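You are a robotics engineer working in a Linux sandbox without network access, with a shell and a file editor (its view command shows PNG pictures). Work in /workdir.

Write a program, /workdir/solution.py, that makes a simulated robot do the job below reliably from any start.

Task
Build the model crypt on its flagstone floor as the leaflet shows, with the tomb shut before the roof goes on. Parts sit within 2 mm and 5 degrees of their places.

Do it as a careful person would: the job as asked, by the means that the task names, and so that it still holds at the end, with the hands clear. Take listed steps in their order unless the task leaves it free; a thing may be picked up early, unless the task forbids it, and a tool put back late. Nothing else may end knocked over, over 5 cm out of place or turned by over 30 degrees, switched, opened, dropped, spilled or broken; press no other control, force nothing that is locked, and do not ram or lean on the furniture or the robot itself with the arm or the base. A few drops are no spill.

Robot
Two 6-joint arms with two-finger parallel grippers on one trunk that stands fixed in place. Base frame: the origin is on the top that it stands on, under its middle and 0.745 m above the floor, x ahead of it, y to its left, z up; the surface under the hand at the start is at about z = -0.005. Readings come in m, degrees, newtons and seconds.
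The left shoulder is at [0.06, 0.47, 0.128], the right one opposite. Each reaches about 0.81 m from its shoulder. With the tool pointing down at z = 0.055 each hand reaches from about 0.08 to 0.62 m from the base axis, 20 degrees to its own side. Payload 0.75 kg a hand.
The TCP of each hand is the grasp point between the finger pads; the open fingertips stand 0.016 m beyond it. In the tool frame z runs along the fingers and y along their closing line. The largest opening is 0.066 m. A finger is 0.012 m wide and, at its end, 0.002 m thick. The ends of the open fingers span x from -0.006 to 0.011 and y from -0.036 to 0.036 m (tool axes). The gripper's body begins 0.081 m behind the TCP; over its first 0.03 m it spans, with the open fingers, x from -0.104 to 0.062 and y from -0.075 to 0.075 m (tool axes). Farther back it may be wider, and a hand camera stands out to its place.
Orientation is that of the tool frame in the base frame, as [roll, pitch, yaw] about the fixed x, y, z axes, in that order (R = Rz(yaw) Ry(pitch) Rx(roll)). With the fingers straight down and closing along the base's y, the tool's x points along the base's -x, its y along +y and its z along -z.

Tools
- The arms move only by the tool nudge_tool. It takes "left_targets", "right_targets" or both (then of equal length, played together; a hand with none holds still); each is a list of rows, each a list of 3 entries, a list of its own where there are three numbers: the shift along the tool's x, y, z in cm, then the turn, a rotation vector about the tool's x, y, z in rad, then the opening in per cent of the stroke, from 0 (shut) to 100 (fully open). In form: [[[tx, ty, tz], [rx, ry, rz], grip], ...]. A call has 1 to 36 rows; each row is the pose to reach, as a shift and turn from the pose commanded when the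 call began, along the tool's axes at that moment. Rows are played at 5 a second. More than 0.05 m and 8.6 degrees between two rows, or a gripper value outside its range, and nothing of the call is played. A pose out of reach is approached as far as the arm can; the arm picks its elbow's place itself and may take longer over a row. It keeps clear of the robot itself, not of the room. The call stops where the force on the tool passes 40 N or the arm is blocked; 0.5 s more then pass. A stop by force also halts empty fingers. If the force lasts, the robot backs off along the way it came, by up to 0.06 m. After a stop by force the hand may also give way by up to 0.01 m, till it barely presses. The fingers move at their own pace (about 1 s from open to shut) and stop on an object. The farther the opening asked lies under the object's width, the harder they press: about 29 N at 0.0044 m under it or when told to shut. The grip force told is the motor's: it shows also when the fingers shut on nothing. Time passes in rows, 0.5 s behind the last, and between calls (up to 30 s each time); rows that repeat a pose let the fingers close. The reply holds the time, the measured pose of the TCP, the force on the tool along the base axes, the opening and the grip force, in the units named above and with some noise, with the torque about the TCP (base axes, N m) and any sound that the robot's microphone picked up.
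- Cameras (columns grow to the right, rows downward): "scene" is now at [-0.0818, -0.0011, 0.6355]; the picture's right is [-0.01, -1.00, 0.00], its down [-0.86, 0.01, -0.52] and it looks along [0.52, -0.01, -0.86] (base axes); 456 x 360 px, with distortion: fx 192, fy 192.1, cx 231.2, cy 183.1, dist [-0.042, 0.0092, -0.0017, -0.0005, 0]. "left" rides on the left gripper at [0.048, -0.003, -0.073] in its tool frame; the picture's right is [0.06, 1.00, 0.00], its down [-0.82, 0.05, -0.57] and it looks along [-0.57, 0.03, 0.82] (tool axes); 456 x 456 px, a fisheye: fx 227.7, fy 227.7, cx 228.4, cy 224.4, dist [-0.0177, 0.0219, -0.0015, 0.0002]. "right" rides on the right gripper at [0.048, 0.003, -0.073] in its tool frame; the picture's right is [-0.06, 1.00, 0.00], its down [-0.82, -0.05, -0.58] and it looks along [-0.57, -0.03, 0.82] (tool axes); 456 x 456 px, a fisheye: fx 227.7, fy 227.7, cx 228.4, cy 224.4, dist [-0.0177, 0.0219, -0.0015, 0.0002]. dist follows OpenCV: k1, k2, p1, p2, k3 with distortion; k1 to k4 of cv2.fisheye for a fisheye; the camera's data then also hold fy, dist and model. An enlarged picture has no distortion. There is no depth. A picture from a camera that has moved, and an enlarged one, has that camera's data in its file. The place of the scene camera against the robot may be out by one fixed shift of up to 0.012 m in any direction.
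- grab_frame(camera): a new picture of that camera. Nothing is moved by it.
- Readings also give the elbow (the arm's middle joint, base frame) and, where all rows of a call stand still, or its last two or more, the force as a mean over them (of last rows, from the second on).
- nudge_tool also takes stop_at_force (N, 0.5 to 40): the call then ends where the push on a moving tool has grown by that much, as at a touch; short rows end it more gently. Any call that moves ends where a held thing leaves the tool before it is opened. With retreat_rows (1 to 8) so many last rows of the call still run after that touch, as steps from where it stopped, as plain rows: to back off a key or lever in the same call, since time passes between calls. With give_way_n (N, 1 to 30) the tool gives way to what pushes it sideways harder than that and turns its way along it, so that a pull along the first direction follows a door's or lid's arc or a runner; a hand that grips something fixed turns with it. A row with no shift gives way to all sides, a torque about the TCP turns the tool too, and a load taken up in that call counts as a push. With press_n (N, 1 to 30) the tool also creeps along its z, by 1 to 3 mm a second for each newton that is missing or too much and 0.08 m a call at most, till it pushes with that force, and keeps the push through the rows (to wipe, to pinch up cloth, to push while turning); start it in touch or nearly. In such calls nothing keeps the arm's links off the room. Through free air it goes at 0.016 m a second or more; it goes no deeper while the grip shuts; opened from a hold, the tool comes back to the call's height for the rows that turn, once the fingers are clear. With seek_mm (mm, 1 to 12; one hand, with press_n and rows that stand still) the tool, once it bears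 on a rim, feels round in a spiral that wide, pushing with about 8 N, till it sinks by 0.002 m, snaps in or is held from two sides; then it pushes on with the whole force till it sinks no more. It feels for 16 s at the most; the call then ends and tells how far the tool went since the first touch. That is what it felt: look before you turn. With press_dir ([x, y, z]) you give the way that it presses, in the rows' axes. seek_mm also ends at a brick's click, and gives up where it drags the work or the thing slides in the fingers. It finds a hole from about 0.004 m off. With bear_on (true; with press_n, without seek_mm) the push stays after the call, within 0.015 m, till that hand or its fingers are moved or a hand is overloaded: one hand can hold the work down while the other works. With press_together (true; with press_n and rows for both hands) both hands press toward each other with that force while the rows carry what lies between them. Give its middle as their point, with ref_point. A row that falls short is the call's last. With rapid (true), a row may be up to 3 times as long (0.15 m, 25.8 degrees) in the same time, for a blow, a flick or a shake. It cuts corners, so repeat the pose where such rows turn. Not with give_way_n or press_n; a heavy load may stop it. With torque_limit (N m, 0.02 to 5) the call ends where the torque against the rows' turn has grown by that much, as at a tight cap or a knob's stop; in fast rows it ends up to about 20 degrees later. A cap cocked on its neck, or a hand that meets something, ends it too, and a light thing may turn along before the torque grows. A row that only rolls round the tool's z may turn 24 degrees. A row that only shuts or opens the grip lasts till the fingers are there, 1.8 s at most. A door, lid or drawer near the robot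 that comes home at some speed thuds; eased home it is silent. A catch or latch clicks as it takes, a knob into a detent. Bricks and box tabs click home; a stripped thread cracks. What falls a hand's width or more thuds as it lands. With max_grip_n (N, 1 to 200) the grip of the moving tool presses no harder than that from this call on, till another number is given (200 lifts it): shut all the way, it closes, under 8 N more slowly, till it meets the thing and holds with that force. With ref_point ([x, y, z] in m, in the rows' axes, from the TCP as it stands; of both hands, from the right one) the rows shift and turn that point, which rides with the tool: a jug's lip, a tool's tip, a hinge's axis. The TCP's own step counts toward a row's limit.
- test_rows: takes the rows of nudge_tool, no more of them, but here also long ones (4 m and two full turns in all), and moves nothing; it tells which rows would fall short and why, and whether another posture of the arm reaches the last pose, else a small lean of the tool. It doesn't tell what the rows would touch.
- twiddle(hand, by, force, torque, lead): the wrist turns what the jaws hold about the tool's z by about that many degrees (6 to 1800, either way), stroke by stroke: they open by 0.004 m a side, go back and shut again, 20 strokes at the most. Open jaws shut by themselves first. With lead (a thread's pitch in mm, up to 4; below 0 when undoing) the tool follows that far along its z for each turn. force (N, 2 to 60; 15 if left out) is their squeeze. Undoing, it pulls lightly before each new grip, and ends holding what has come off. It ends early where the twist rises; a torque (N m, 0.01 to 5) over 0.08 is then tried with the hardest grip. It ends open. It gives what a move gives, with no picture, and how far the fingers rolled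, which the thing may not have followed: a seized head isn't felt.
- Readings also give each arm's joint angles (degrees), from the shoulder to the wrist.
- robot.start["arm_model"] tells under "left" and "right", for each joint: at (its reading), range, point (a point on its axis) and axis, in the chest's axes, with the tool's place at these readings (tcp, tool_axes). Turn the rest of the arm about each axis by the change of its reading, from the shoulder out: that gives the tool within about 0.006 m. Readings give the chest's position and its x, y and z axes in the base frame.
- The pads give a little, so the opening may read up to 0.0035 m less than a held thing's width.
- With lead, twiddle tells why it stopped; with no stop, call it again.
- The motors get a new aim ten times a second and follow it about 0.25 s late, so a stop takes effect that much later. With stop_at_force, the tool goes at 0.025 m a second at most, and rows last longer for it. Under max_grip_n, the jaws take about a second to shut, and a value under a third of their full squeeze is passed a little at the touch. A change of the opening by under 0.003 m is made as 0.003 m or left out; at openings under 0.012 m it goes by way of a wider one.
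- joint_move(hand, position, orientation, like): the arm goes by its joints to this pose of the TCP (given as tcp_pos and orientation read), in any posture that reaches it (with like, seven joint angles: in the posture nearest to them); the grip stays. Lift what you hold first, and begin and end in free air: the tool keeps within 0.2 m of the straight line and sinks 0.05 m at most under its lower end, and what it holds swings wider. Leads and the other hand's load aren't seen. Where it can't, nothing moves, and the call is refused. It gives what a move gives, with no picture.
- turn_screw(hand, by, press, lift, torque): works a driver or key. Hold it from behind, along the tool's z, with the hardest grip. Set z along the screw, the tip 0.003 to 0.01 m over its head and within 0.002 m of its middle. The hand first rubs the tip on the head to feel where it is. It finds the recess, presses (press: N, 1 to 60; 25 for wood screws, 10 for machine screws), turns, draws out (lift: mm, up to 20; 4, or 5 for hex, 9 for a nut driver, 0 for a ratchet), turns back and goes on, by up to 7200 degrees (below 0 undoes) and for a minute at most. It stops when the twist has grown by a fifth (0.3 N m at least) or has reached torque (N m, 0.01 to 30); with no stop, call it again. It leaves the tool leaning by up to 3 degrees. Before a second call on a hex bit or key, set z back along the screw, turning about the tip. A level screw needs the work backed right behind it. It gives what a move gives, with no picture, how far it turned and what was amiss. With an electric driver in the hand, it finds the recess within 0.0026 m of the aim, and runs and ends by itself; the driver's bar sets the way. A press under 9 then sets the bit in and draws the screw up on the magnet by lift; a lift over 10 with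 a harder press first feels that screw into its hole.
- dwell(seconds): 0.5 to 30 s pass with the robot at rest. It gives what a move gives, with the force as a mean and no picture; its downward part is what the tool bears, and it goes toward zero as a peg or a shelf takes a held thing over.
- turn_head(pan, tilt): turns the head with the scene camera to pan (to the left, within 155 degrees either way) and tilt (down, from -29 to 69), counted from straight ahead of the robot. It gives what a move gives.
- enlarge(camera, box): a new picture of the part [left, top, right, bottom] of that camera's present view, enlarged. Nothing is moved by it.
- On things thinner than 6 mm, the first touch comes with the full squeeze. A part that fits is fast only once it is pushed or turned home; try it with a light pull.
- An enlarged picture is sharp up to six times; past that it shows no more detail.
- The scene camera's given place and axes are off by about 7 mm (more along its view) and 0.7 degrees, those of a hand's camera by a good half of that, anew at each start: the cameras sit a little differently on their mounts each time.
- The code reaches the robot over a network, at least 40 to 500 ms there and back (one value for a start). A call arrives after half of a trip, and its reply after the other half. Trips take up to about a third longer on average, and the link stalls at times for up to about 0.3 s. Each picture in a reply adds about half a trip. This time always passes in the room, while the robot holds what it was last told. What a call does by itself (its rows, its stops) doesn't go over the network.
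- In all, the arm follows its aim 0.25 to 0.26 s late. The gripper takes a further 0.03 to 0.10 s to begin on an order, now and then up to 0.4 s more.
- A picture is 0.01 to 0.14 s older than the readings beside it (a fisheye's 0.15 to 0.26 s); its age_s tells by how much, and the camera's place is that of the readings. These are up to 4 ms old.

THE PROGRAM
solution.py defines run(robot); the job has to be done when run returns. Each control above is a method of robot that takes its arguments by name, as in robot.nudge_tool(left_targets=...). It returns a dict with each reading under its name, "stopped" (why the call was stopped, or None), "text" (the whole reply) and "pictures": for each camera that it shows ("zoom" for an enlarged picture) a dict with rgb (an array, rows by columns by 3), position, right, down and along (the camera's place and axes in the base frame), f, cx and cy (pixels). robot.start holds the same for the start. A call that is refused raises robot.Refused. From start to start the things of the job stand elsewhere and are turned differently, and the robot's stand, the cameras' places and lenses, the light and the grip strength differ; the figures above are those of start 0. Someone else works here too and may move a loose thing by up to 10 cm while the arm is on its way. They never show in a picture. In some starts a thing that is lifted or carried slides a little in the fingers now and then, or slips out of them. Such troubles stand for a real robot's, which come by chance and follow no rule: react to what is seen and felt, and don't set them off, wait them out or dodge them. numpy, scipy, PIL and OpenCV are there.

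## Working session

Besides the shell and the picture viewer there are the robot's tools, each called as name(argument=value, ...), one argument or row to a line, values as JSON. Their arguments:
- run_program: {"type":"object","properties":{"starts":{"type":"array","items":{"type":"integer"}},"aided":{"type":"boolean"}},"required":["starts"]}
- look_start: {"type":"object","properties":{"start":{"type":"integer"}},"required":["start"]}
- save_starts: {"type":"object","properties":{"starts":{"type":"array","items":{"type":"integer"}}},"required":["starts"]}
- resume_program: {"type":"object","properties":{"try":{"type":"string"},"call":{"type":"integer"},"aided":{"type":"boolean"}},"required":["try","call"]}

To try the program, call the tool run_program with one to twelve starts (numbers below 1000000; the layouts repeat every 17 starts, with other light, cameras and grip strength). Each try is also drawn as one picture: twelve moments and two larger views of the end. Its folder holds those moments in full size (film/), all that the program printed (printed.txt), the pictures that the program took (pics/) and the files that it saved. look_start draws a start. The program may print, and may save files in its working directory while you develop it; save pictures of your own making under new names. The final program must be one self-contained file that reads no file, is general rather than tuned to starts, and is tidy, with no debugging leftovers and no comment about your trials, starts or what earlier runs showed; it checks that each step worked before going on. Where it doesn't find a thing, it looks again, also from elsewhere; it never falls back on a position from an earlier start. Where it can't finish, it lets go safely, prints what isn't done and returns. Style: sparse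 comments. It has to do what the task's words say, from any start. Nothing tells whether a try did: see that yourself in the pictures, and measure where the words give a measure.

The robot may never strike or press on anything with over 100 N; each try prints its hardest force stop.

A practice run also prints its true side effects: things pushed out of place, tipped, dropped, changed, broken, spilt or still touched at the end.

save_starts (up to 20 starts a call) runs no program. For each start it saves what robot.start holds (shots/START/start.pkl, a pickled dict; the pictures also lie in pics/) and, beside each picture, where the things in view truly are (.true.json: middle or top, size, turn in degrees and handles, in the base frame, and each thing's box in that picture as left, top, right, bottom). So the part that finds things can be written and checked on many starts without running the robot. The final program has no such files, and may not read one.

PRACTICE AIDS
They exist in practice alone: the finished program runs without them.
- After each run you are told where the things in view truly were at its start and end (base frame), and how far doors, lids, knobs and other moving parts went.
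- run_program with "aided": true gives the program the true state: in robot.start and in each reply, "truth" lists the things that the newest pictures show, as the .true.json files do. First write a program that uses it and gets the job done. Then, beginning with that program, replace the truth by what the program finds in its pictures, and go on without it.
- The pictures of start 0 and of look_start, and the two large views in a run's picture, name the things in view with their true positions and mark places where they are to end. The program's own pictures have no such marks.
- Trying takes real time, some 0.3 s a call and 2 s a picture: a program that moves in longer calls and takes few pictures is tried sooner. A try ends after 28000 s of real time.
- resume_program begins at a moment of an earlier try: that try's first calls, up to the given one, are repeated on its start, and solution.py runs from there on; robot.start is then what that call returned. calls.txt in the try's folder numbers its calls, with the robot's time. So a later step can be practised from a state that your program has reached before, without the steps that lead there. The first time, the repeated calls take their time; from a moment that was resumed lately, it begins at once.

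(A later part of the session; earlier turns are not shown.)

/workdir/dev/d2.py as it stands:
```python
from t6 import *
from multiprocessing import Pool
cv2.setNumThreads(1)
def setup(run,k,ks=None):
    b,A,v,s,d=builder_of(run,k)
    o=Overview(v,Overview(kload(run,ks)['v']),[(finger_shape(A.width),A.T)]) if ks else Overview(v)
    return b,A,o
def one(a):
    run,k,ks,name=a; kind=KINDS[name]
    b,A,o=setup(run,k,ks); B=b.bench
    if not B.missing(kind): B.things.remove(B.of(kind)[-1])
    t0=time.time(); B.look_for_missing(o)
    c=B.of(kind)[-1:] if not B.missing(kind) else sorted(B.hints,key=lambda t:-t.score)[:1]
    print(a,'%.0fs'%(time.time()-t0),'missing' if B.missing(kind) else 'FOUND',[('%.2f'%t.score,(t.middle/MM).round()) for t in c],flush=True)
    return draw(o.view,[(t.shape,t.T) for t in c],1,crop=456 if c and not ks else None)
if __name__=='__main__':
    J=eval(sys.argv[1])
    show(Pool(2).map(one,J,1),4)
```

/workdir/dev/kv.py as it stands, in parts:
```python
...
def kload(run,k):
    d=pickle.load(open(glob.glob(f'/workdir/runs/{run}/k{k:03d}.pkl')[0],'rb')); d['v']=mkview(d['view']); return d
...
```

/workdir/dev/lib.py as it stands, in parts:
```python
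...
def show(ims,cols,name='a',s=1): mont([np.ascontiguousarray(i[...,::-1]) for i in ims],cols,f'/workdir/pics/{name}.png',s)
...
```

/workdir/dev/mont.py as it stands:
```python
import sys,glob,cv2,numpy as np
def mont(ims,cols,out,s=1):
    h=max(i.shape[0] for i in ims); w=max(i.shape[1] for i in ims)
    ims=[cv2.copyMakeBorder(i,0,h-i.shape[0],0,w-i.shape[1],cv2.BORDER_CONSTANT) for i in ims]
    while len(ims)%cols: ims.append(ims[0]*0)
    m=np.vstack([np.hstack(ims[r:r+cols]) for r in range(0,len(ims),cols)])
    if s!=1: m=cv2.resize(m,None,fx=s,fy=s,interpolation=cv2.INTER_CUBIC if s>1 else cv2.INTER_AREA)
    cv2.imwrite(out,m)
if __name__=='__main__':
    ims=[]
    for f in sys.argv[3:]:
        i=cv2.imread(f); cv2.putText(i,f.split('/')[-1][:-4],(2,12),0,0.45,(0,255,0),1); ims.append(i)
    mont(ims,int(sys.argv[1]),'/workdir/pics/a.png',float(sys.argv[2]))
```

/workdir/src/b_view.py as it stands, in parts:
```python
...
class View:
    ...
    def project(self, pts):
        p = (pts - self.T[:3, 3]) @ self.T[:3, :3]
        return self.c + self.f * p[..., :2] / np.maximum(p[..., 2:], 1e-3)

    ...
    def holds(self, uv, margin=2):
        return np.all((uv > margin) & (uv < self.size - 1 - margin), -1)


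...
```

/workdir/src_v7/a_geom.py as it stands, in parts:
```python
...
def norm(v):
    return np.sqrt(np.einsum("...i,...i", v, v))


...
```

```bash
cd /workdir/dev && cat d1.py && (timeout 560 python3 d1.py 2>&1 | tail -50)
```

```text
from lib import *
from multiprocessing import Pool
cv2.setNumThreads(1)
def one(d):
    t0=time.time(); b=Bench(); o=Overview(View(d['pic'])); b.set_up(o); t1=time.time()
    b.look_for_missing(o); t2=t3=time.time(); rest=[]; KINDS=(FLOOR,LEAFLET,PILLAR_RACK,WALL_RACK)+PARTS
    t=d['truth'][0]; C=b.things[0].T@inv(pose(t['centre'],rz(t['yaw']*DEG))@pose([0,.005,.008]))
    e=np.array([min((x.middle-apply(C,t['centre']) for x in b.things),key=norm)/MM for t in d['truth'][1:]])
    print(d['name'],len(b.things),'t %.0f %.0f %.0f %.0f'%(t1-t0,t2-t1,t3-t2,time.time()-t3),' '.join('%s%.0f'%(k.name[:3],100*min([x.score for x in b.of(k)]+[9]) if len(b.of(k))==k.count else -1) for k in KINDS[1:]),'|',[(x.name[:4],round(float(x.score),2)) for x in rest],np.abs(e).max(0).round(1),''.join(w.name[0] if w.T[2,2]>0 else w.name[0].upper() for w in sorted(b.of(WALL),key=lambda w:w.T[0,3]+np.sign(w.T[1,3]))),[(delta(np.eye(4),inv(b.mat)@x.T)/U)[[0,1,5]].round() for x in b.of(LEAFLET)],flush=True)
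    low=[]; allth=list(b.things); b.things.remove(b.of(LEAFLET)[0])
    for x in b.things:
        if x.score<(.42 if x.kind is WALL else .5):
            im=draw(o.view,[(x.shape,x.T)],2,crop=300); cv2.putText(im,'%s %.2f'%(d['name'],x.score),(3,20),0,.6,(255,255,0),2); low.append(im)
    return draw(o.view,[(x.shape,x.T) for x in b.things],1)[-1100:-200],(o.view.T,b.mat,b.mat_half,[(x.name,x.T) for x in allth]),low
D=[d for d in load('ov.pkl') if not sys.argv[1:] or d['name'] in sys.argv[1:]]
R=Pool(2).map(one,D,1)
if len(R)>10: pickle.dump({d['name']:r[1] for d,r in zip(D,R)},open('det.pkl','wb')); show(sum([r[2] for r in R],[])[:24],6)
else: show([r[0] for r in R],1)
102 25 t 1 17 0 0 lea0 pil71 wal59 roo63 wal50 bat52 tom56 lid62 wel60 bra56 pil51 | [] [4.  2.8 1.3] dpwbwp [array([ 189., -176.,    0.])]
103 25 t 1 22 0 0 lea0 pil67 wal55 roo60 wal45 bat52 tom59 lid59 wel64 bra50 pil52 | [] [3.  2.7 0.9] dpwbwp [array([ 189., -178.,   -0.])]
105 25 t 1 21 0 0 lea0 pil74 wal64 roo63 wal45 bat48 tom60 lid62 wel66 bra57 pil55 | [] [3.1 3.9 1.4] dpwbwp [array([ 189., -180.,    0.])]
104 24 t 1 26 0 0 lea0 pil73 wal60 roo63 wal48 bat50 tom60 lid56 wel64 bra56 pil-1 | [] [19.6 18.9 25. ] dpwbwp [array([ 189., -174.,   -0.])]
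106 25 t 1 19 0 0 lea0 pil79 wal49 roo65 wal48 bat54 tom57 lid61 wel61 bra60 pil56 | [] [2.7 1.7 1.4] dpwbwp [array([ 189., -196.,   -0.])]
107 25 t 1 20 0 0 lea0 pil68 wal60 roo61 wal45 bat56 tom57 lid62 wel61 bra41 pil51 | [] [3.4 2.8 1.2] dpwbwp [array([ 189., -170.,    0.])]
108 25 t 1 17 0 0 lea0 pil74 wal63 roo63 wal44 bat56 tom60 lid60 wel60 bra51 pil50 | [] [3.3 1.8 1.3] dpwbwp [array([ 189., -174.,    0.])]
109 25 t 1 19 0 0 lea0 pil80 wal66 roo65 wal49 bat51 tom61 lid63 wel70 bra49 pil52 | [] [1.5 2.7 1.7] dpwbwp [array([ 189., -176.,    0.])]
110 25 t 1 18 0 0 lea0 pil69 wal62 roo61 wal45 bat50 tom61 lid61 wel59 bra55 pil53 | [] [3.6 2.8 1.5] dpwbwp [array([ 189., -166.,    0.])]
111 25 t 1 16 0 0 lea0 pil59 wal59 roo62 wal47 bat56 tom57 lid58 wel64 bra53 pil55 | [] [3.2 1.8 0.9] dpwbwp [array([ 189., -178.,   -0.])]
112 25 t 1 18 0 0 lea0 pil80 wal55 roo65 wal50 bat61 tom60 lid65 wel63 bra63 pil56 | [] [2.2 2.6 1.2] dpwbwp [array([ 189., -180.,    0.])]
113 25 t 1 17 0 0 lea0 pil72 wal65 roo66 wal49 bat57 tom56 lid63 wel68 bra60 pil57 | [] [3.4 2.4 1.3] dpwbwp [array([ 189., -182.,   -0.])]
114 25 t 1 17 0 0 lea0 pil69 wal59 roo60 wal45 bat51 tom55 lid56 wel65 bra56 pil55 | [] [1.5 1.  1. ] dpwbwp [array([ 197., -180.,    0.])]
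115 23 t 1 23 0 0 lea0 pil55 wal60 roo64 wal44 bat40 tom55 lid63 wel64 bra-1 pil53 | [] [6.3 2.2 5. ] dpwbwp [array([ 189., -176.,   -0.])]
116 25 t 1 18 0 0 lea0 pil79 wal59 roo66 wal46 bat51 tom58 lid63 wel64 bra61 pil51 | [] [2.4 2.7 1.4] dpwbwp [array([ 189., -182.,    0.])]
117 24 t 1 21 0 0 lea0 pil79 wal59 roo65 wal46 bat42 tom59 lid62 wel71 bra-1 pil56 | [] [4.3 1.8 1.4] dpwbwp [array([ 189., -182.,    0.])]
118 25 t 1 17 0 0 lea0 pil66 wal57 roo61 wal43 bat54 tom57 lid60 wel61 bra52 pil51 | [] [3.4 3.7 2. ] dpwbwp [array([ 189., -180.,    0.])]
20 25 t 1 22 0 0 lea0 pil74 wal59 roo58 wal46 bat42 tom60 lid58 wel66 bra53 pil49 | [] [3.  3.8 1.5] dpwbwp [array([ 189., -180.,    0.])]
21 25 t 1 20 0 0 lea0 pil78 wal55 roo64 wal50 bat54 tom58 lid60 wel62 bra56 pil57 | [] [2.8 1.8 1.4] dpwbwp [array([ 189., -190.,    0.])]
27 25 t 1 20 0 0 lea0 pil78 wal53 roo62 wal46 bat56 tom56 lid62 wel60 bra59 pil54 | [] [2.1 2.8 1.6] dpwbwp [array([ 189., -180.,    0.])]
30 25 t 1 19 0 0 lea0 pil55 wal57 roo62 wal47 bat49 tom57 lid58 wel62 bra44 pil52 | [] [6.3 2.2 5.1] dpwbwp [array([ 189., -176.,    0.])]
31 25 t 1 18 0 0 lea0 pil79 wal51 roo66 wal47 bat50 tom58 lid64 wel65 bra60 pil52 | [] [2.2 1.9 1.4] dpwbwp [array([ 189., -178.,    0.])]
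```

```bash
cd /workdir/dev && head -30 lib.py; diff <(cat ../src_v7/f_survey.py) ../src/f_survey.py | head -150
```

```text
import os; os.environ["OMP_NUM_THREADS"]=os.environ["OPENBLAS_NUM_THREADS"]="1"
import glob,pickle,sys,time
for _f in sorted(glob.glob('/workdir/src/*.py')): exec(compile(open(_f).read(),_f,'exec'))
np.set_printoptions(linewidth=200,suppress=True,precision=2)
from mont import mont
def load(p): return pickle.load(open(glob.glob(p)[0],'rb'))
def save(rgb,name='a',s=1):
    if s!=1: rgb=cv2.resize(rgb,None,fx=s,fy=s,interpolation=cv2.INTER_CUBIC if s>1 else cv2.INTER_AREA)
    cv2.imwrite(f'/workdir/pics/{name}.png',rgb[...,::-1] if rgb.ndim==3 else rgb)
def draw(view,items,s=2,cover=(),img=None,crop=None,gain=1):
    im=cv2.resize(np.clip(view.rgb*float(gain),0,255).astype(np.uint8),None,fx=s,fy=s,interpolation=cv2.INTER_CUBIC) if img is None else img
    allp=[]
    for k,(sh,T) in enumerate(items):
        eye=view.T[:3,3]
        m=sh.seen(apply(inv(T),eye),2.5*norm(T[:3,3]-eye)/view.f); pts=apply(T,m[:,:3])
        for o,P,g in cover: pts=pts[~o.hides(apply(inv(P),eye),apply(inv(P),pts),g)]
        uv=(view.project(pts)+.5)*s-.5; allp.append(uv)
        for u,v in uv.round().astype(int):
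            if 0<=u<im.shape[1] and 0<=v<im.shape[0]: im[v:v+2,u:u+2]=[(255,0,0),(0,255,0),(255,0,255),(255,255,0)][k%4]
    if crop:
        p=np.concatenate(allp); c=((p.min(0)+p.max(0))/2-crop/2).astype(int); c=np.clip(c,0,np.maximum(np.array(im.shape[1::-1])-crop,0))
        im=im[c[1]:c[1]+crop,c[0]:c[0]+crop]
    return np.ascontiguousarray(im)
def show(ims,cols,name='a',s=1): mont([np.ascontiguousarray(i[...,::-1]) for i in ims],cols,f'/workdir/pics/{name}.png',s)
def rd(r,h): return pose(r[h+'_tcp_pos'],Rotation.from_euler('xyz',r[h+'_orientation'],degrees=True).as_matrix())
def bundle(build,par,free,obs,iters=(3,2,1.5,1,1,.8),prior=1.5):
    """obs: list of [T,L,sights]; estimates par[free]."""
    import copy
    p0=dict(par)
    for blur in iters:
11a12,15
> def in_bytes(shares):
>     return (255 * shares + 0.5).astype(np.uint8)
> 
> 
15c19
<     return (np.hypot(x, y) > 0.078) & (np.hypot(x - 0.06, y - 0.47) > 0.1) & (-0.03 < x) & (x < 0.68)
---
>     return (np.hypot(x, y) > 0.078) & (np.hypot(x - 0.06, y - 0.47) > 0.1) & (-0.03 < x) & (x < 0.68) & (y < 0.58)
38c42,47
<         light = np.log(view.soft / self.white + 0.1)
---
>         self.colours = np.concatenate([self.likeness(strip) for strip in np.array_split(view.soft, 20)], 1)
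>         self.known = np.zeros(self.colours.shape[1:], np.uint8)
> 
>     def likeness(self, rgb):
>         """How well each pixel matches each of the colours, from 0 to 255."""
>         light = np.log(rgb / self.white + 0.1)
48,50c57,58
<         self.colours = np.stack([*in_light, dark, flame, water, gold, mat, np.full_like(warm, 0.8), *in_shade], -1)
<         self.paper = between(warm, -0.15, 0.22) * plain * between(bright, 0.3, 9)
<         self.known = np.zeros(warm.shape, np.uint8)
---
>         paper = between(warm, -0.15, 0.22) * plain * between(bright, 0.3, 9)
>         return in_bytes(np.array([*in_light, dark, flame, water, gold, mat, np.full_like(warm, 0.8), *in_shade, paper]))
54,56c62,68
<         if scale not in self.levels:
<             def small(image):
<                 return cv2.resize(image, None, fx=1 / scale, fy=1 / scale, interpolation=cv2.INTER_AREA)
---
>         def small(image):
>             return cv2.resize(image, None, fx=1 / scale, fy=1 / scale, interpolation=cv2.INTER_AREA)
> 
>         def edges(k):
>             found = power / (power + 150) * np.sin(angle - k * math.pi / 8) ** 10
>             found *= small(255 * (self.known >> k & 1)) < 51
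>             return in_bytes(0.35 * found + 0.65 * cv2.dilate(found, np.ones((3, 3))))
58,65c70,74
<             image = small(self.view.soft)
<             gx, gy = (cv2.Scharr(image, -1, i, 1 - i, scale=1 / 32) for i in (1, 0))
<             xx, yy, xy = (gx * gx).sum(2), (gy * gy).sum(2), (gx * gy).sum(2)
<             power, angle = np.hypot(xx - yy, 2 * xy), np.arctan2(2 * xy, xx - yy) / 2
<             maps = [power / (power + 150) * np.sin(angle - k * math.pi / 8) ** 10 for k in range(8)]
<             maps = [m * (small((self.known >> k & 1).astype(np.float32)) < 0.2) for k, m in enumerate(maps)]
<             maps = [0.35 * m + 0.65 * cv2.dilate(m, np.ones((3, 3))) for m in maps]
<             self.levels[scale] = np.array(maps + [small(self.colours[..., k]) for k in range(len(COLOURS))])
---
>         if scale not in self.levels:
>             tensor = sum((cv2.Scharr(channel, -1, 1, 0) + 1j * cv2.Scharr(channel, -1, 0, 1)) ** 2
>                          for channel in (small(self.view.soft[..., k]) / 32 for k in range(3)))
>             power, angle = np.abs(tensor), np.angle(tensor) / 2
>             self.levels[scale] = [*map(edges, range(8)), *map(small, self.colours)]
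76c85
<         return weight @ self.colours[v, u, colour] / (weight.sum() + 1e-9)
---
>         return weight @ self.colours[colour, v, u] / (255 * weight.sum() + 1e-9)
103,108c112,118
<         main = maps[8 + shaded(np.bincount(shape.spots[:, COLOUR].astype(int)).argmax(), UP)].max(0) * free
<         near = cv2.erode(free, np.ones((3, 3))) * cv2.dilate(main, np.ones((3, 3)))
<         busy = np.array([cv2.blur(m * near, (25, 25)) for m in maps[:8]])
<         busy = np.min([busy[k] + busy[k - 1] + busy[k - 2] + busy[k - 3] for k in range(8)], 0)
<         worth = (cv2.blur(main, (11, 11)) > 0.2) * (cv2.blur(main, (25, 25)) > 0.2) * busy
<         vu = np.argwhere((worth > 0.08) & (np.indices(worth.shape).sum(0) % 2 == 0))
---
>         colours = shaded(np.bincount(shape.spots[:, COLOUR].astype(int)).argmax(), UP)
>         main = np.max([maps[8 + colour] for colour in colours], 0) * free / 255
>         near = cv2.erode(free, np.ones((3, 3))) * cv2.dilate(main, np.ones((3, 3))) / 255
>         fans = (cv2.blur(sum(near * maps[(k + i) % 8] for i in range(4)), (25, 25)) for k in range(8))
>         worth = functools.reduce(np.minimum, fans) * (cv2.blur(main, (11, 11)) > 0.2) * (cv2.blur(main, (25, 25)) > 0.2)
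>         vu = np.argwhere(worth > 0.08)
>         vu = vu[vu.sum(1) % 2 == 0]
117,120c127,132
<         free = cv2.resize(free, maps.shape[:0:-1], interpolation=cv2.INTER_AREA)
<         padded = np.pad(maps * free + 0.4 * (1 - free), ((0, 0), (pad, pad), (pad, pad)))
<         strides = np.array(padded.strides) // padded.itemsize
<         for vu in self.promising(shape, maps, free)[:25000 // len(turns)]:
---
>         free = cv2.resize(free, maps[0].shape[::-1], interpolation=cv2.INTER_AREA)
>         patches = self.promising(shape, maps, free)[:25000 // len(turns)]
>         padded = np.zeros((len(maps), *np.add(free.shape, 2 * pad)), np.uint8)
>         for layer, values in zip(padded, maps):
>             layer[pad:-pad, pad:-pad] = values * free + 102 * (1 - free)
>         for vu in patches:
125c137
<                 sketches[key] = np.array([shape.sketch(eye - centre, R) for R in turns])
---
>                 sketches[key] = np.array([shape.sketch(eye - centre, R) for R in turns], np.float32)
129,130c141,142
<             index = np.where(colour < 0, direction(along), 8 + colour) * strides[0]
<             index += np.clip(np.round(offset), -pad, pad).astype(int) @ strides[:0:-1]
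---
>             index = np.where(colour < 0, direction(along), 8 + colour) * padded.strides[0]
>             index += np.clip(np.round(offset), -pad, pad).astype(int) @ padded.strides[:0:-1]
132,133c144,147
<             values = padded.take(index[..., None] + (vu + pad) @ strides[1:])
<             score = (weights / weights.sum(2, keepdims=True) @ values).prod(1)
---
>             weights /= 255 * weights.sum(2, keepdims=True)
>             origins = (vu + pad) @ padded.strides[1:]
>             score = np.concatenate([weights[k:k + 20] @ padded.take(index[k:k + 20, :, None] + origins)
>                                     for k in range(0, len(turns), 20)]).prod(1)
270c284
<         mask = cv2.morphologyEx((over.colours[..., COLOURS.index("mat")] > 0.5).astype(np.uint8),
---
>         mask = cv2.morphologyEx((over.colours[COLOURS.index("mat")] > 127).astype(np.uint8),
285c299
<         paper = (sample(over.paper, uv) * over.view.holds(uv)).max(0)
---
>         paper = (sample(over.colours[COLOURS.index("paper")], uv) * over.view.holds(uv)).max(0)
```

```bash
cd /workdir/dev && sed -i "s#glob.glob('/workdir/src/\*.py')#glob.glob('/workdir/%s/*.py'%os.environ.get('SRC','src'))#" lib.py && SRC=src_v7 timeout 500 python3 d1.py 104 115 117 2>&1 | tail; cat d4.py; cat J.txt
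```

```text
104 25 t 1 22 0 0 lea0 pil73 wal63 roo63 wal48 bat50 tom60 lid57 wel64 bra57 pil43 | [] [2.7 1.6 1.2] dpwbwp [array([ 189., -174.,   -0.])]
115 23 t 1 25 0 0 lea0 pil55 wal60 roo64 wal44 bat40 tom55 lid63 wel64 bra-1 pil54 | [] [6.4 2.2 7.8] dpwbwp [array([ 189., -176.,   -0.])]
117 23 t 1 25 0 0 lea0 pil79 wal65 roo65 wal46 bat-1 tom59 lid62 wel71 bra-1 pil56 | [] [4.3 1.8 1. ] dpwbwp [array([ 189., -182.,    0.])]
from d2 import *
import lib
lib.note=lambda *a:None
def one(a):
    run,ks,K,name,true=a; kind=KINDS[name]; t0=time.time()
    S=[setup(run,k,ks) for k in K]; B=S[0][0].bench
    if not B.missing(kind): B.things.remove(B.of(kind)[-1])
    sus=B.confirm([s[2] for s in S])
    good=[norm(t.middle/MM-true)<7 for t in sus]
    r=sorted(sus,key=lambda t:-t.score)
    rest=[t for t in r if norm(t.middle-r[0].middle)>4*MM or misfit(t,t.T,r[0].T)[2]>15]
    print(run[-3:],K,'%.0fs'%(time.time()-t0),''.join('X' if g and t.score>.33 else 'x' if g else '.' for g,t in zip(good,sus)),[('%.2f'%t.score,(t.middle/MM).round()) for t in r[:1]+rest[:2]],flush=True)
    return draw(S[0][2].view,[(t.shape,t.T) for t in r[:1]],1)
J=[('027_start119',18,(19,20,21),'lid',(430,12,35)),('027_start128',18,(19,24,31),'lid',(446,262,38)),('027_start123',145,(141,142,143),'lid',(421,75,35)),('027_start123',145,(146,147,148),'lid',(421,75,35)),('027_start123',145,(144,147,143),'lid',(421,75,35)),('027_start128',18,(21,25,26),'lid',(446,262,38))]
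if __name__=='__main__':
    show(Pool(2).map(one,eval(sys.argv[1]) if sys.argv[1:] else J,1),4)
[('031_start123',1,(2,3,4),'lid',(421,74,35)),('031_start123',1,(5,6,7),'lid',(421,74,35)),('032_start119',1,(2,3,4),'lid',(425,8,31)),('032_start119',1,(5,6,7),'lid',(425,8,31)),('033_start128',1,(2,3,4),'lid',(440,266,35)),('033_start128',1,(5,6,7),'lid',(440,266,35)),('038_start124',99,(101,102,103),'wall',(417,-42,40)),('036_start120',76,(78,79,80),'wall',(451,14,51))]
```

```bash
cd /workdir/dev && timeout 560 python3 d4.py "$(cat J.txt)" 2>&1 | tail -12; rm -f ../pics/a.png; timeout 200 python3 d1.py 104 && ls ../pics/a.png
```

```text
123 (5, 6, 7) 23s .x.x.................x........ [('0.31', array([420.,  71.,  41.])), ('0.29', array([420.,  69.,  48.])), ('0.28', array([424.,  68.,  48.]))]
123 (2, 3, 4) 23s .Xxx...x.............x......x. [('0.38', array([422.,  77.,  36.])), ('0.28', array([421.,  73.,  35.])), ('0.18', array([414.,  62.,  63.]))]
119 (2, 3, 4) 19s XXX.......X.x.x.....XXxxxx.... [('0.56', array([425.,   8.,  31.])), ('0.22', array([425.,   9.,  39.])), ('0.21', array([426.,   7.,  33.]))]
119 (5, 6, 7) 19s XXx.......XX.....x..XX.xx..... [('0.56', array([425.,   8.,  30.])), ('0.36', array([425.,  10.,  34.])), ('0.21', array([425.,   7.,  38.]))]
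128 (2, 3, 4) 21s XXXXx.X...XX.Xxx.............. [('0.48', array([439., 267.,  35.])), ('0.33', array([441., 267.,  32.])), ('0.30', array([440., 268.,  40.]))]
128 (5, 6, 7) 20s XXXxx.....XXxXxX.x.x.......... [('0.49', array([439., 268.,  35.])), ('0.33', array([441., 267.,  31.])), ('0.31', array([440., 268.,  34.]))]
124 (101, 102, 103) 27s .......X..XX.......xXXXXX..... [('0.56', array([417., -42.,  40.])), ('0.46', array([422., -49.,  38.])), ('0.46', array([422., -49.,  38.]))]
120 (78, 79, 80) 28s XX.X...x.xXXXXXXX...XX..x..... [('0.52', array([451.,  13.,  51.])), ('0.41', array([451.,  14.,  51.])), ('0.41', array([451.,  14.,  51.]))]
104 25 t 1 21 0 0 lea0 pil73 wal63 roo63 wal48 bat50 tom60 lid57 wel64 bra57 pil43 | [] [2.7 1.6 1.2] dpwbwp [array([ 189., -174.,   -0.])]
../pics/a.png
```

View /workdir/pics/a.png

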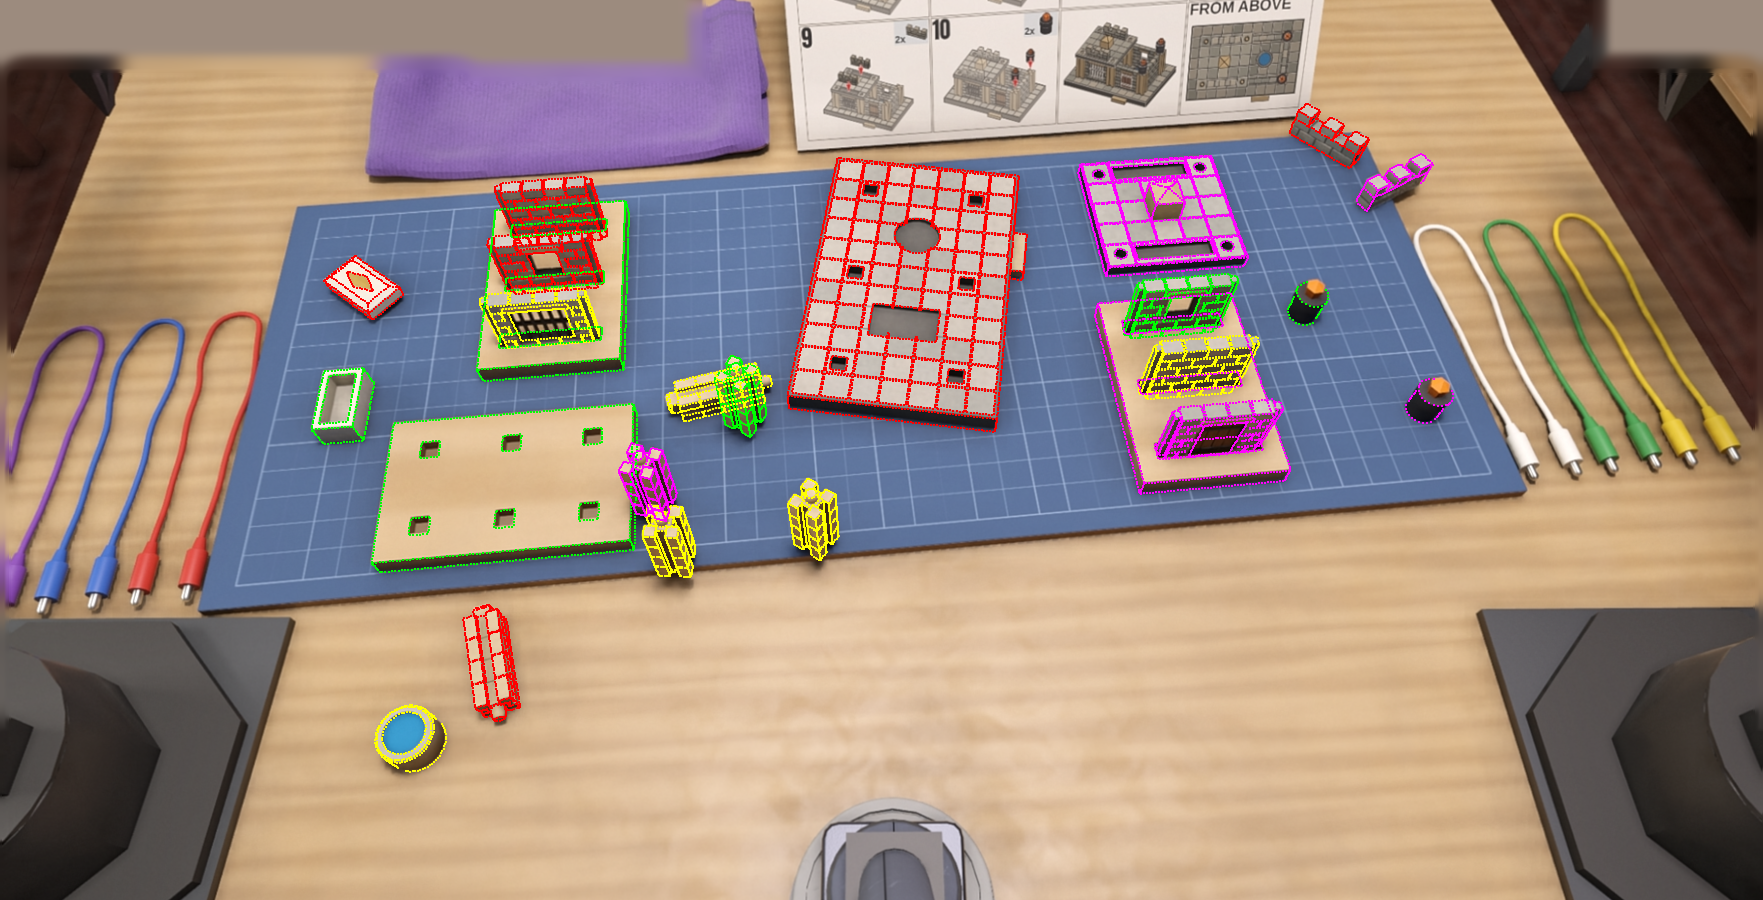

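```bash
cd /workdir/dev && cat lg.sh; grep -n "LEG\|INSERTED\|Looking\|INSPECT\|slipped\|survey" ../runs/042_start145/printed.txt | cut -c1-160; ls ../runs/042_start145 | head -20; ls ../runs/042_start145/*.pkl | wc -l
```

```text
#!/bin/bash
# lg.sh run from to
awk -v a=$2 -v b=$3 '$1+0>=a && $1+0<=b' /workdir/runs/$1/printed.txt | grep -v neighbour | cut -c1-${4:-120}
1:14 survey k1 {} []
14:106 LEG left tomb to [-40.0 0.0 -4.0] 0.06 [9.8 10.0]
27:133 INSERTED tomb 1
30:138 LEG left well to [40.0 0.0 -4.0] 0.17 [20.0 20.0]
43:168 INSERTED well 1
46:173 LEG left lid to [-40.0 0.0 9.0] 0.83 [9.4 10.1]
60:201 INSERTED lid 1
63:207 LEG left pillar to [-80.0 40.0 0.0] 0.07 [10.0 9.9]
81:241 INSERTED pillar 1
84:247 LEG left pillar to [80.0 40.0 0.0] 0.88 [42.7 49.8]
103:289 INSERTED pillar 1
106:294 LEG left pillar to [-80.0 -40.0 0.0] 0.06 [10.4 10.2]
128:336 INSERTED pillar 2
131:342 LEG left pillar to [80.0 -40.0 0.0] 0.04 [10.2 10.1]
144:368 INSERTED pillar 1
147:374 LEG left pillar to [0.0 40.0 0.0] 0.09 [9.8 10.1]
160:397 INSERTED pillar 1
163:402 LEG left pillar to [0.0 -40.0 0.0] 0.03 [9.9 10.0]
176:428 INSERTED pillar 1
179:434 LEG left plain wall to [-40.0 40.0 0.0] 0.18 [2.3 0.3]
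210:475 INSERTED plain wall 1
213:480 LEG right window wall to [40.0 40.0 0.0] 0.23 [9.6 9.8]
243:524 INSERTED window wall 1
246:530 LEG left window wall to [-80.0 0.0 0.0] 0.13 [0.5 0.1]
276:576 INSERTED window wall 1
279:581 LEG right plain wall to [80.0 0.0 0.0] 0.24 [4.5 0.3]
311:629 INSERTED plain wall 1
314:634 LEG left barred wall to [-40.0 -40.0 0.0] 0.12 [1.0 0.6]
344:682 INSERTED barred wall 1
347:688 LEG right door wall to [40.0 -40.0 0.0] 0.06 [2.2 0.3]
377:731 INSERTED door wall 1
394:Looking again: the lid is gone from its place
calls.txt
cp00106.2.pkl
cp00138.2.pkl
cp00172.9.pkl
cp00206.9.pkl
cp00246.7.pkl
cp00294.3.pkl
cp00341.5.pkl
cp00373.6.pkl
cp00402.3.pkl
cp00433.7.pkl
cp00480.2.pkl
cp00529.6.pkl
cp00581.4.pkl
cp00634.1.pkl
cp00687.5.pkl
cp00736.6.pkl
film
film.png
k001.pkl
140
```

```bash
cd /workdir/dev && cat kv.py; cat ../src/z_dev.py
```

```text
from lib import *
KINDS={k.name:k for k in PARTS+(FLOOR,LEAFLET,PILLAR_RACK,WALL_RACK)}
def shape_of(n): return WALL_SHAPES[n] if n in WALL_SHAPES else KINDS[n].shape
def kload(run,k):
    d=pickle.load(open(glob.glob(f'/workdir/runs/{run}/k{k:03d}.pkl')[0],'rb')); d['v']=mkview(d['view']); return d
def kdraw(d,s=2,lines=True):
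    v=d['v']; items=[(shape_of(n),d['T'] if sub and d['T'] is not None else T) for n,T,sub,pl in d['things'] if n!='leaflet']
    cover=[(sh,T,-0.5*MM) for sh,T in items]
    if d['tool'] is not None: cover.append((finger_shape(d['width']),d['tool'],-.2*MM)); items.append(cover[-1][:2])
    return draw(v,items if lines else [],s,cover)
def subject(d): return [t for t in d['things'] if t[2]][0]
def kcover(d):
    return [(shape_of(n),T,-1.5*MM if n in KINDS and KINDS[n].hollows else 0) for n,T,sub,pl in d['things'] if not sub]+[(finger_shape(d['width']),d['tool'],.7*MM)]
def kcrop(d,size=480,T=None,shape=None):
    v=d['v']; sh=shape or shape_of(subject(d)[0]); T=d['T'] if T is None else T
    uv=v.project(apply(T,sh.vertices)); s=size/(np.ptp(uv,axis=0).max()+40)
    im=draw(v,[(sh,T)],s,[(a,b,-.3*MM) for a,b,c in kcover(d)],crop=size)
    return np.pad(im,((0,size-im.shape[0]),(0,size-im.shape[1]),(0,0)))
if __name__=='__main__':
    run=sys.argv[1]; s=float(sys.argv[2]); cols=int(sys.argv[3])
    show([kdraw(kload(run,abs(int(k))),s,int(k)>0) for k in sys.argv[4:]],cols)


import pickle, time, os  #dev
np.set_printoptions(linewidth=220, suppress=True, precision=1)  #dev
U = np.r_[[MM] * 3, [DEG] * 3]  #dev
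DEV = {'n': 0, 'b': None, 'cp': 0}  #dev
def clock():  #dev
    return max(a.reply['clock'] for a in DEV['b'].arms) if DEV['b'] else 0  #dev
def note(*a):  #dev
    print('%.0f' % clock(), *['%.2f' % x if isinstance(x, (float, np.floating)) else '[' + ' '.join('%.1f' % v for v in x) + ']' if isinstance(x, np.ndarray) else x for x in a], flush=True)  #dev
def keep(tag, view, b, arm, thing=None, T=None):  #dev
    DEV['n'] += 1  #dev
    pickle.dump(dict(tag=tag, view=dict(view.__dict__, soft=None), things=[(t.name, t.T, t is thing, bool(t.goal)) for t in b.bench.things], T=T, mat=(b.bench.mat, b.bench.mat_half), tool=arm and arm.T, width=arm and arm.width), open('k%03d.pkl' % DEV['n'], 'wb'))  #dev
    return 'k%d' % DEV['n']  #dev
def moves(a, before, aims):  #dev
    import sys; names = [sys._getframe(k).f_code.co_name for k in (2, 3, 4)]  #dev
    pickle.dump(dict(side=a.side, q0=before[0], aim0=before[1], aims=np.array(aims), q=a.q, learnt=a.learnt.copy(), band=a.band(a.q), clock=a.reply['clock'], by=names, force=a.reply[a.side + '_ft_force'], torque=a.reply[a.side + '_torque'], held=a.held and a.held.name), open('moves.pkl', 'ab'))  #dev
def checkpoint(b):  #dev
    assert clock() - b.robot.start["clock"] < 2300  #dev
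    arms = [{k: v for k, v in a.__dict__.items() if k not in ('robot', 'reply')} for a in b.arms]  #dev
    things = [(t.kind.name, t.name, t.T, None, GOALS.index(t.goal) if t.goal else None) for t in b.bench.things]  #dev
    pickle.dump((arms, things, dict(b.bench.__dict__, things=[], mistakes=[], lost=[]), b.head.fix), open('cp%07.1f.pkl' % clock(), 'wb'))  #dev
def resumed(b, robot, path=None):  #dev
    DEV['b'] = b  #dev
    if path or robot.start['clock'] > 1:  #dev
        arms, things, bench, b.head.fix = pickle.load(open(path or '/workdir/dev/resume.pkl', 'rb'))  #dev
        for a, d in zip(b.arms, arms): a.__dict__.update(d)  #dev
        b.bench.__dict__.update(bench)  #dev
        for kind, name, T, L, goal in things:  #dev
            t = Thing({k.name: k for k in PARTS + (FLOOR, LEAFLET, PILLAR_RACK, WALL_RACK)}[kind], T)  #dev
            t.name, t.shape, t.goal = name, WALL_SHAPES.get(name, t.shape), None if goal is None else GOALS[goal]  #dev
            t.certain = True; b.bench.things.append(t)  #dev
    return b  #dev
def mishap(b, leg): pass  #dev
_run = run  #dev
def run(robot):  #dev
    import traceback  #dev
    if robot.start['clock'] > 1: robot.start = dict(robot.dwell(seconds=1), pictures={s: robot.grab_frame(camera=s)['pictures'][s] for s in SHOULDER})  #dev
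    try: _run(robot)  #dev
    except Exception: print(traceback.format_exc())  #dev
    print(' ' * 2000)  #dev
```

```bash
cd /workdir/dev && cat > t33.py <<'E'
from kv import *
run=sys.argv[1]; name=sys.argv[2]; ims=[]
for k in eval(sys.argv[3]):
    d=kload(run,k); v=d['v']
    T=[t for t in d['things'] if t[0]==name][0][1]
    c=v.project(T[:3,3]+(0,0,.02)); r=int(float(sys.argv[4])*v.f/norm(T[:3,3]-v.T[:3,3]))
    if not v.holds(c): continue
    im=cv2.resize(cv2.getRectSubPix(v.rgb.astype(np.uint8),(2*r,2*r),tuple(map(float,c))),(220,220),interpolation=cv2.INTER_AREA)
    cv2.putText(im,'%d %s'%(k,d['tag']),(3,16),0,.55,(255,255,0),2); ims.append(im)
show(ims[::max(1,-(-len(ims)//40))],8)
E
rm -f ../pics/a.png; python3 t33.py 042_start145 tomb "range(15,123)" 0.07 && echo ok; sed -n 378,400p ../runs/042_start145/printed.txt | cut -c1-140
```

```text
ok
737   crypt 0.55 0.55 700 [-0.1 0.1 -0.0 -0.1 -0.1 0.1]
737   seated door wall 0.61 0.61 0.66 [0.1 0.0 0.4] 0.16
740   crypt 0.45 0.53 700 [0.1 1.1 0.1 0.1 0.0 0.0]
740   seated plain wall 0.41 0.41 0.84 [0.6 0.2 0.6] 0.44
740   seated barred wall 0.63 0.63 0.46 [0.2 0.1 0.4] -0.10
740   seated window wall 0.40 0.40 0.74 [0.3 0.1 0.7] 0.13
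740   seated window wall 0.36 0.36 0.82 [0.3 0.0 1.0] 0.01
740   seated door wall 0.62 0.62 0.51 [0.2 0.0 0.3] 0.03
740   seated plain wall 0.31 0.31 0.76 [0.2 0.0 0.3] 0.01
740   seated well 0.66 0.66 0.91 [0.2 0.1 0.0] 0.06
740   seated pillar 0.52 0.52 0.68 [0.2 0.1 0.3] 0.15
740   seated tomb 0.48 0.65 0.06 [0.2 0.2 0.4] -0.26
740   seated pillar 0.64 0.64 0.64 [0.2 0.1 0.2] -0.09
740   seated pillar 0.33 0.33 0.40 [0.6 0.0 1.3] 0.03
740   seated pillar 0.53 0.53 0.56 [0.1 0.1 0.4] 0.14
740   seated lid 0.33 0.33 1.00 [0.3 0.0 0.2] -0.03
Looking again: the lid is gone from its place
747 recheck floor 0.51 [1.3 -0.6 -0.1 -0.0 0.1 -0.1]
```

View /workdir/pics/a.png

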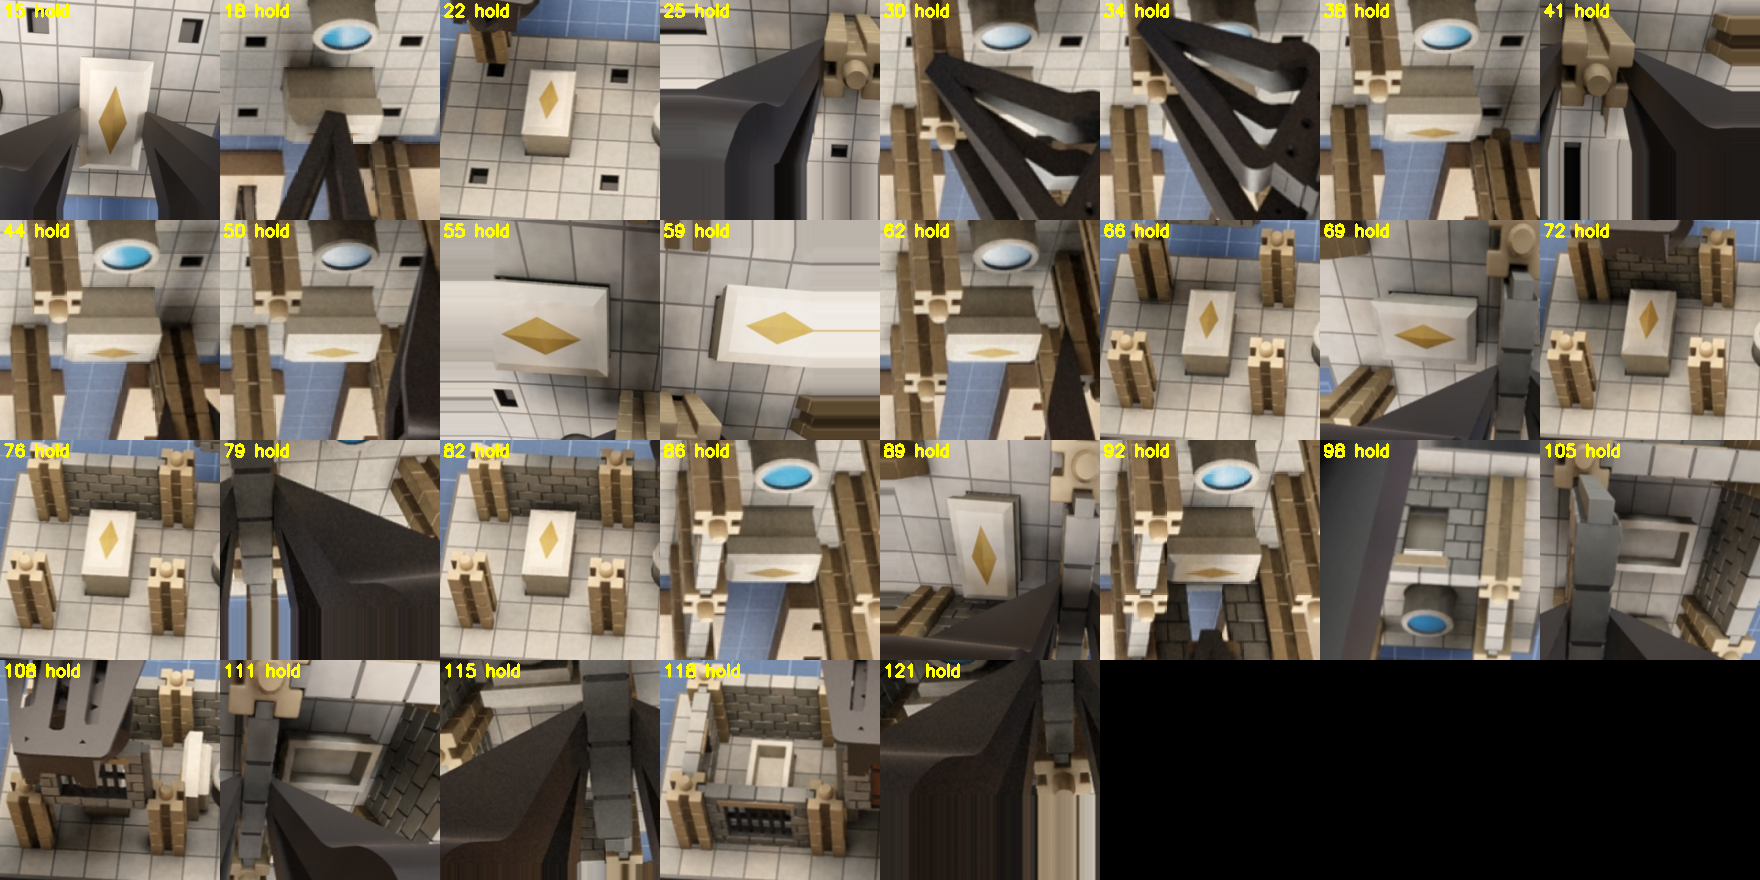

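```bash
cd /workdir/dev && ./lg.sh 042_start145 560 640 150; rm -f ../pics/a.png; python3 kv.py 042_start145 0.9 4 -91 -92 -93 -95 -96 -97 -98 -99 -100 -101 -102 -103 && echo ok
```

```text
562   lower 40.70 [0.8 0.4 40.2 -0.1 -0.1 -0.3]
564   lower 32.16 [0.4 0.2 32.3 -0.1 -0.1 -0.3]
565   lower 24.34 [-0.0 0.0 23.9 -0.1 -0.1 -0.4]
566   lower 18.92 [0.2 0.0 18.5 -0.1 -0.1 -0.0]
566   crypt 0.63 0.54 700 [0.2 -0.2 0.3 -0.1 0.2 -0.0]
566   side right 0.64 0.56 [6.6 3.7 2.3 0.4 -0.5 -0.1]
566   hold 0.51 [50.6 50.3 50.4] 0.82 [-0.3 -0.6 0.1 0.6 -0.2 0.0] k89 k90
566   seat 18.60 18.32 [-0.1 -0.2 18.4 -0.6 -0.4 -0.1]
570   lower 10.36 [-0.9 -0.4 8.9 -0.1 -0.2 -0.2]
571   lower 0.86 [-0.8 -0.8 1.4 -0.2 -0.2 0.2]
573   lower -5.00 [-0.5 -1.1 0.3 -0.3 -0.3 0.1]
573   crypt 0.63 0.52 700 [-0.1 -0.2 -0.3 0.3 -0.3 0.1]
573   side right 0.28 0.56 [6.5 3.1 3.0 0.1 -0.2 -0.0]
573   hold 0.51 [50.5 50.6 50.6] 0.69 [-0.0 0.5 0.1 -0.2 -0.0 -0.2] k91 k92
573   seat -0.13 -0.21 [0.1 -0.4 -0.2 -0.3 -0.1 0.2]
576   lower -3.50 [0.1 -0.6 0.1 -0.4 -0.2 0.2]
576 INSERTED window wall 1
581   crypt 0.60 0.56 700 [-0.0 0.4 0.0 -0.2 0.1 -0.1]
581   seated window wall 0.63 0.63 0.89 [0.3 0.0 0.4] 0.11
581 LEG right plain wall to [80.0 0.0 0.0] 0.24 [4.5 0.3]
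592 identify plain wall 0.64 0.66 0.96 [-2.1 1.2 -1.1 2.1 4.1 1.2] k94
596   down 0 0.58 [0.5 0.3 -0.1 0.4 -0.3 -0.0] [0.8 0.4 -0.2 -0.1 -0.2 0.0]
599   grip 8.70 [0.3 0.6 -0.2 0.1 -0.5 0.0]
605   crypt 0.62 0.62 700 [0.7 1.4 -0.1 -0.2 -0.3 -0.1]
605   side left 0.58 0.54 [-1.0 -3.2 3.2 -0.1 0.3 0.1]
605   hold 0.59 [58.7 58.7 58.6] 1.00 [1.0 -0.5 -1.7 0.4 0.7 0.4] k95 k96
605   seated pillar 0.00 0.00 0.00 [0.0 0.0 0.0] 0.00
605   seated pillar 0.54 0.54 0.93 [0.1 0.0 0.1] 0.01
608   hover 1 [0.1 0.0 -1.2] [-0.0 -0.0 0.6 0.0 0.0 0.0]
609   crypt 0.63 0.61 700 [0.1 -0.0 0.2 0.1 -0.0 0.0]
609   side left 0.43 0.55 [-1.1 -3.4 2.9 -0.2 0.3 0.1]
609   hold 0.57 [56.9 56.6 57.2] 0.98 [0.3 -0.1 -0.1 0.2 0.3 -0.0] k97 k98
609   seat 50.29 50.16 [-0.4 -0.5 50.1 -0.3 0.2 -0.1]
612   lower 42.13 [0.2 0.0 43.8 0.1 0.0 0.1]
614   lower 35.83 [0.8 -0.2 35.8 -0.2 -0.0 -0.4]
615   lower 27.83 [-0.4 0.6 28.4 0.2 0.2 0.2]
617   lower 20.39 [0.4 -0.0 18.8 -0.2 0.1 -0.1]
618   lower 20.29 [0.2 0.2 20.0 -0.1 0.1 -0.0]
618   crypt 0.65 0.60 700 [0.1 0.2 0.0 -0.1 -0.0 -0.0]
618   side left 0.42 0.55 [-1.2 -4.0 2.8 -0.2 0.4 0.1]
618   hold 0.55 [55.0 54.9 55.0] 0.84 [-0.1 -0.4 0.0 0.5 -0.1 -0.1] k99 k100
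618   seat 19.58 19.50 [0.2 -0.3 19.5 -0.6 -0.0 0.1]
621   lower 11.50 [0.3 -0.3 12.8 0.0 0.1 -0.0]
623   lower 4.80 [0.6 -0.5 4.9 -0.1 -0.0 0.0]
624   lower -3.13 [-0.1 0.0 0.1 -0.0 0.1 -0.1]
626   lower -5.00 [0.0 0.0 0.1 0.0 0.1 -0.0]
626   crypt 0.53 0.52 700 [-0.4 -0.0 -0.3 -0.2 0.1 0.0]
626   side left 0.39 0.55 [-1.0 -4.3 2.6 0.1 0.3 0.1]
626   hold 0.52 [52.5 52.4 52.5] 0.67 [0.0 -0.3 -0.3 0.4 -0.3 -0.1] k101 k102
626   seat 0.47 0.28 [-0.3 -0.1 0.3 -0.2 -0.3 0.0]
629   lower -3.50 [0.3 0.2 0.5 0.0 -0.2 0.1]
629 INSERTED plain wall 1
634   crypt 0.55 0.55 700 [0.2 -0.1 0.2 -0.1 -0.0 -0.0]
634   seated plain wall 0.72 0.72 0.85 [0.2 0.0 0.8] 0.31
634 LEG left barred wall to [-40.0 -40.0 0.0] 0.12 [1.0 0.6]
ok
```

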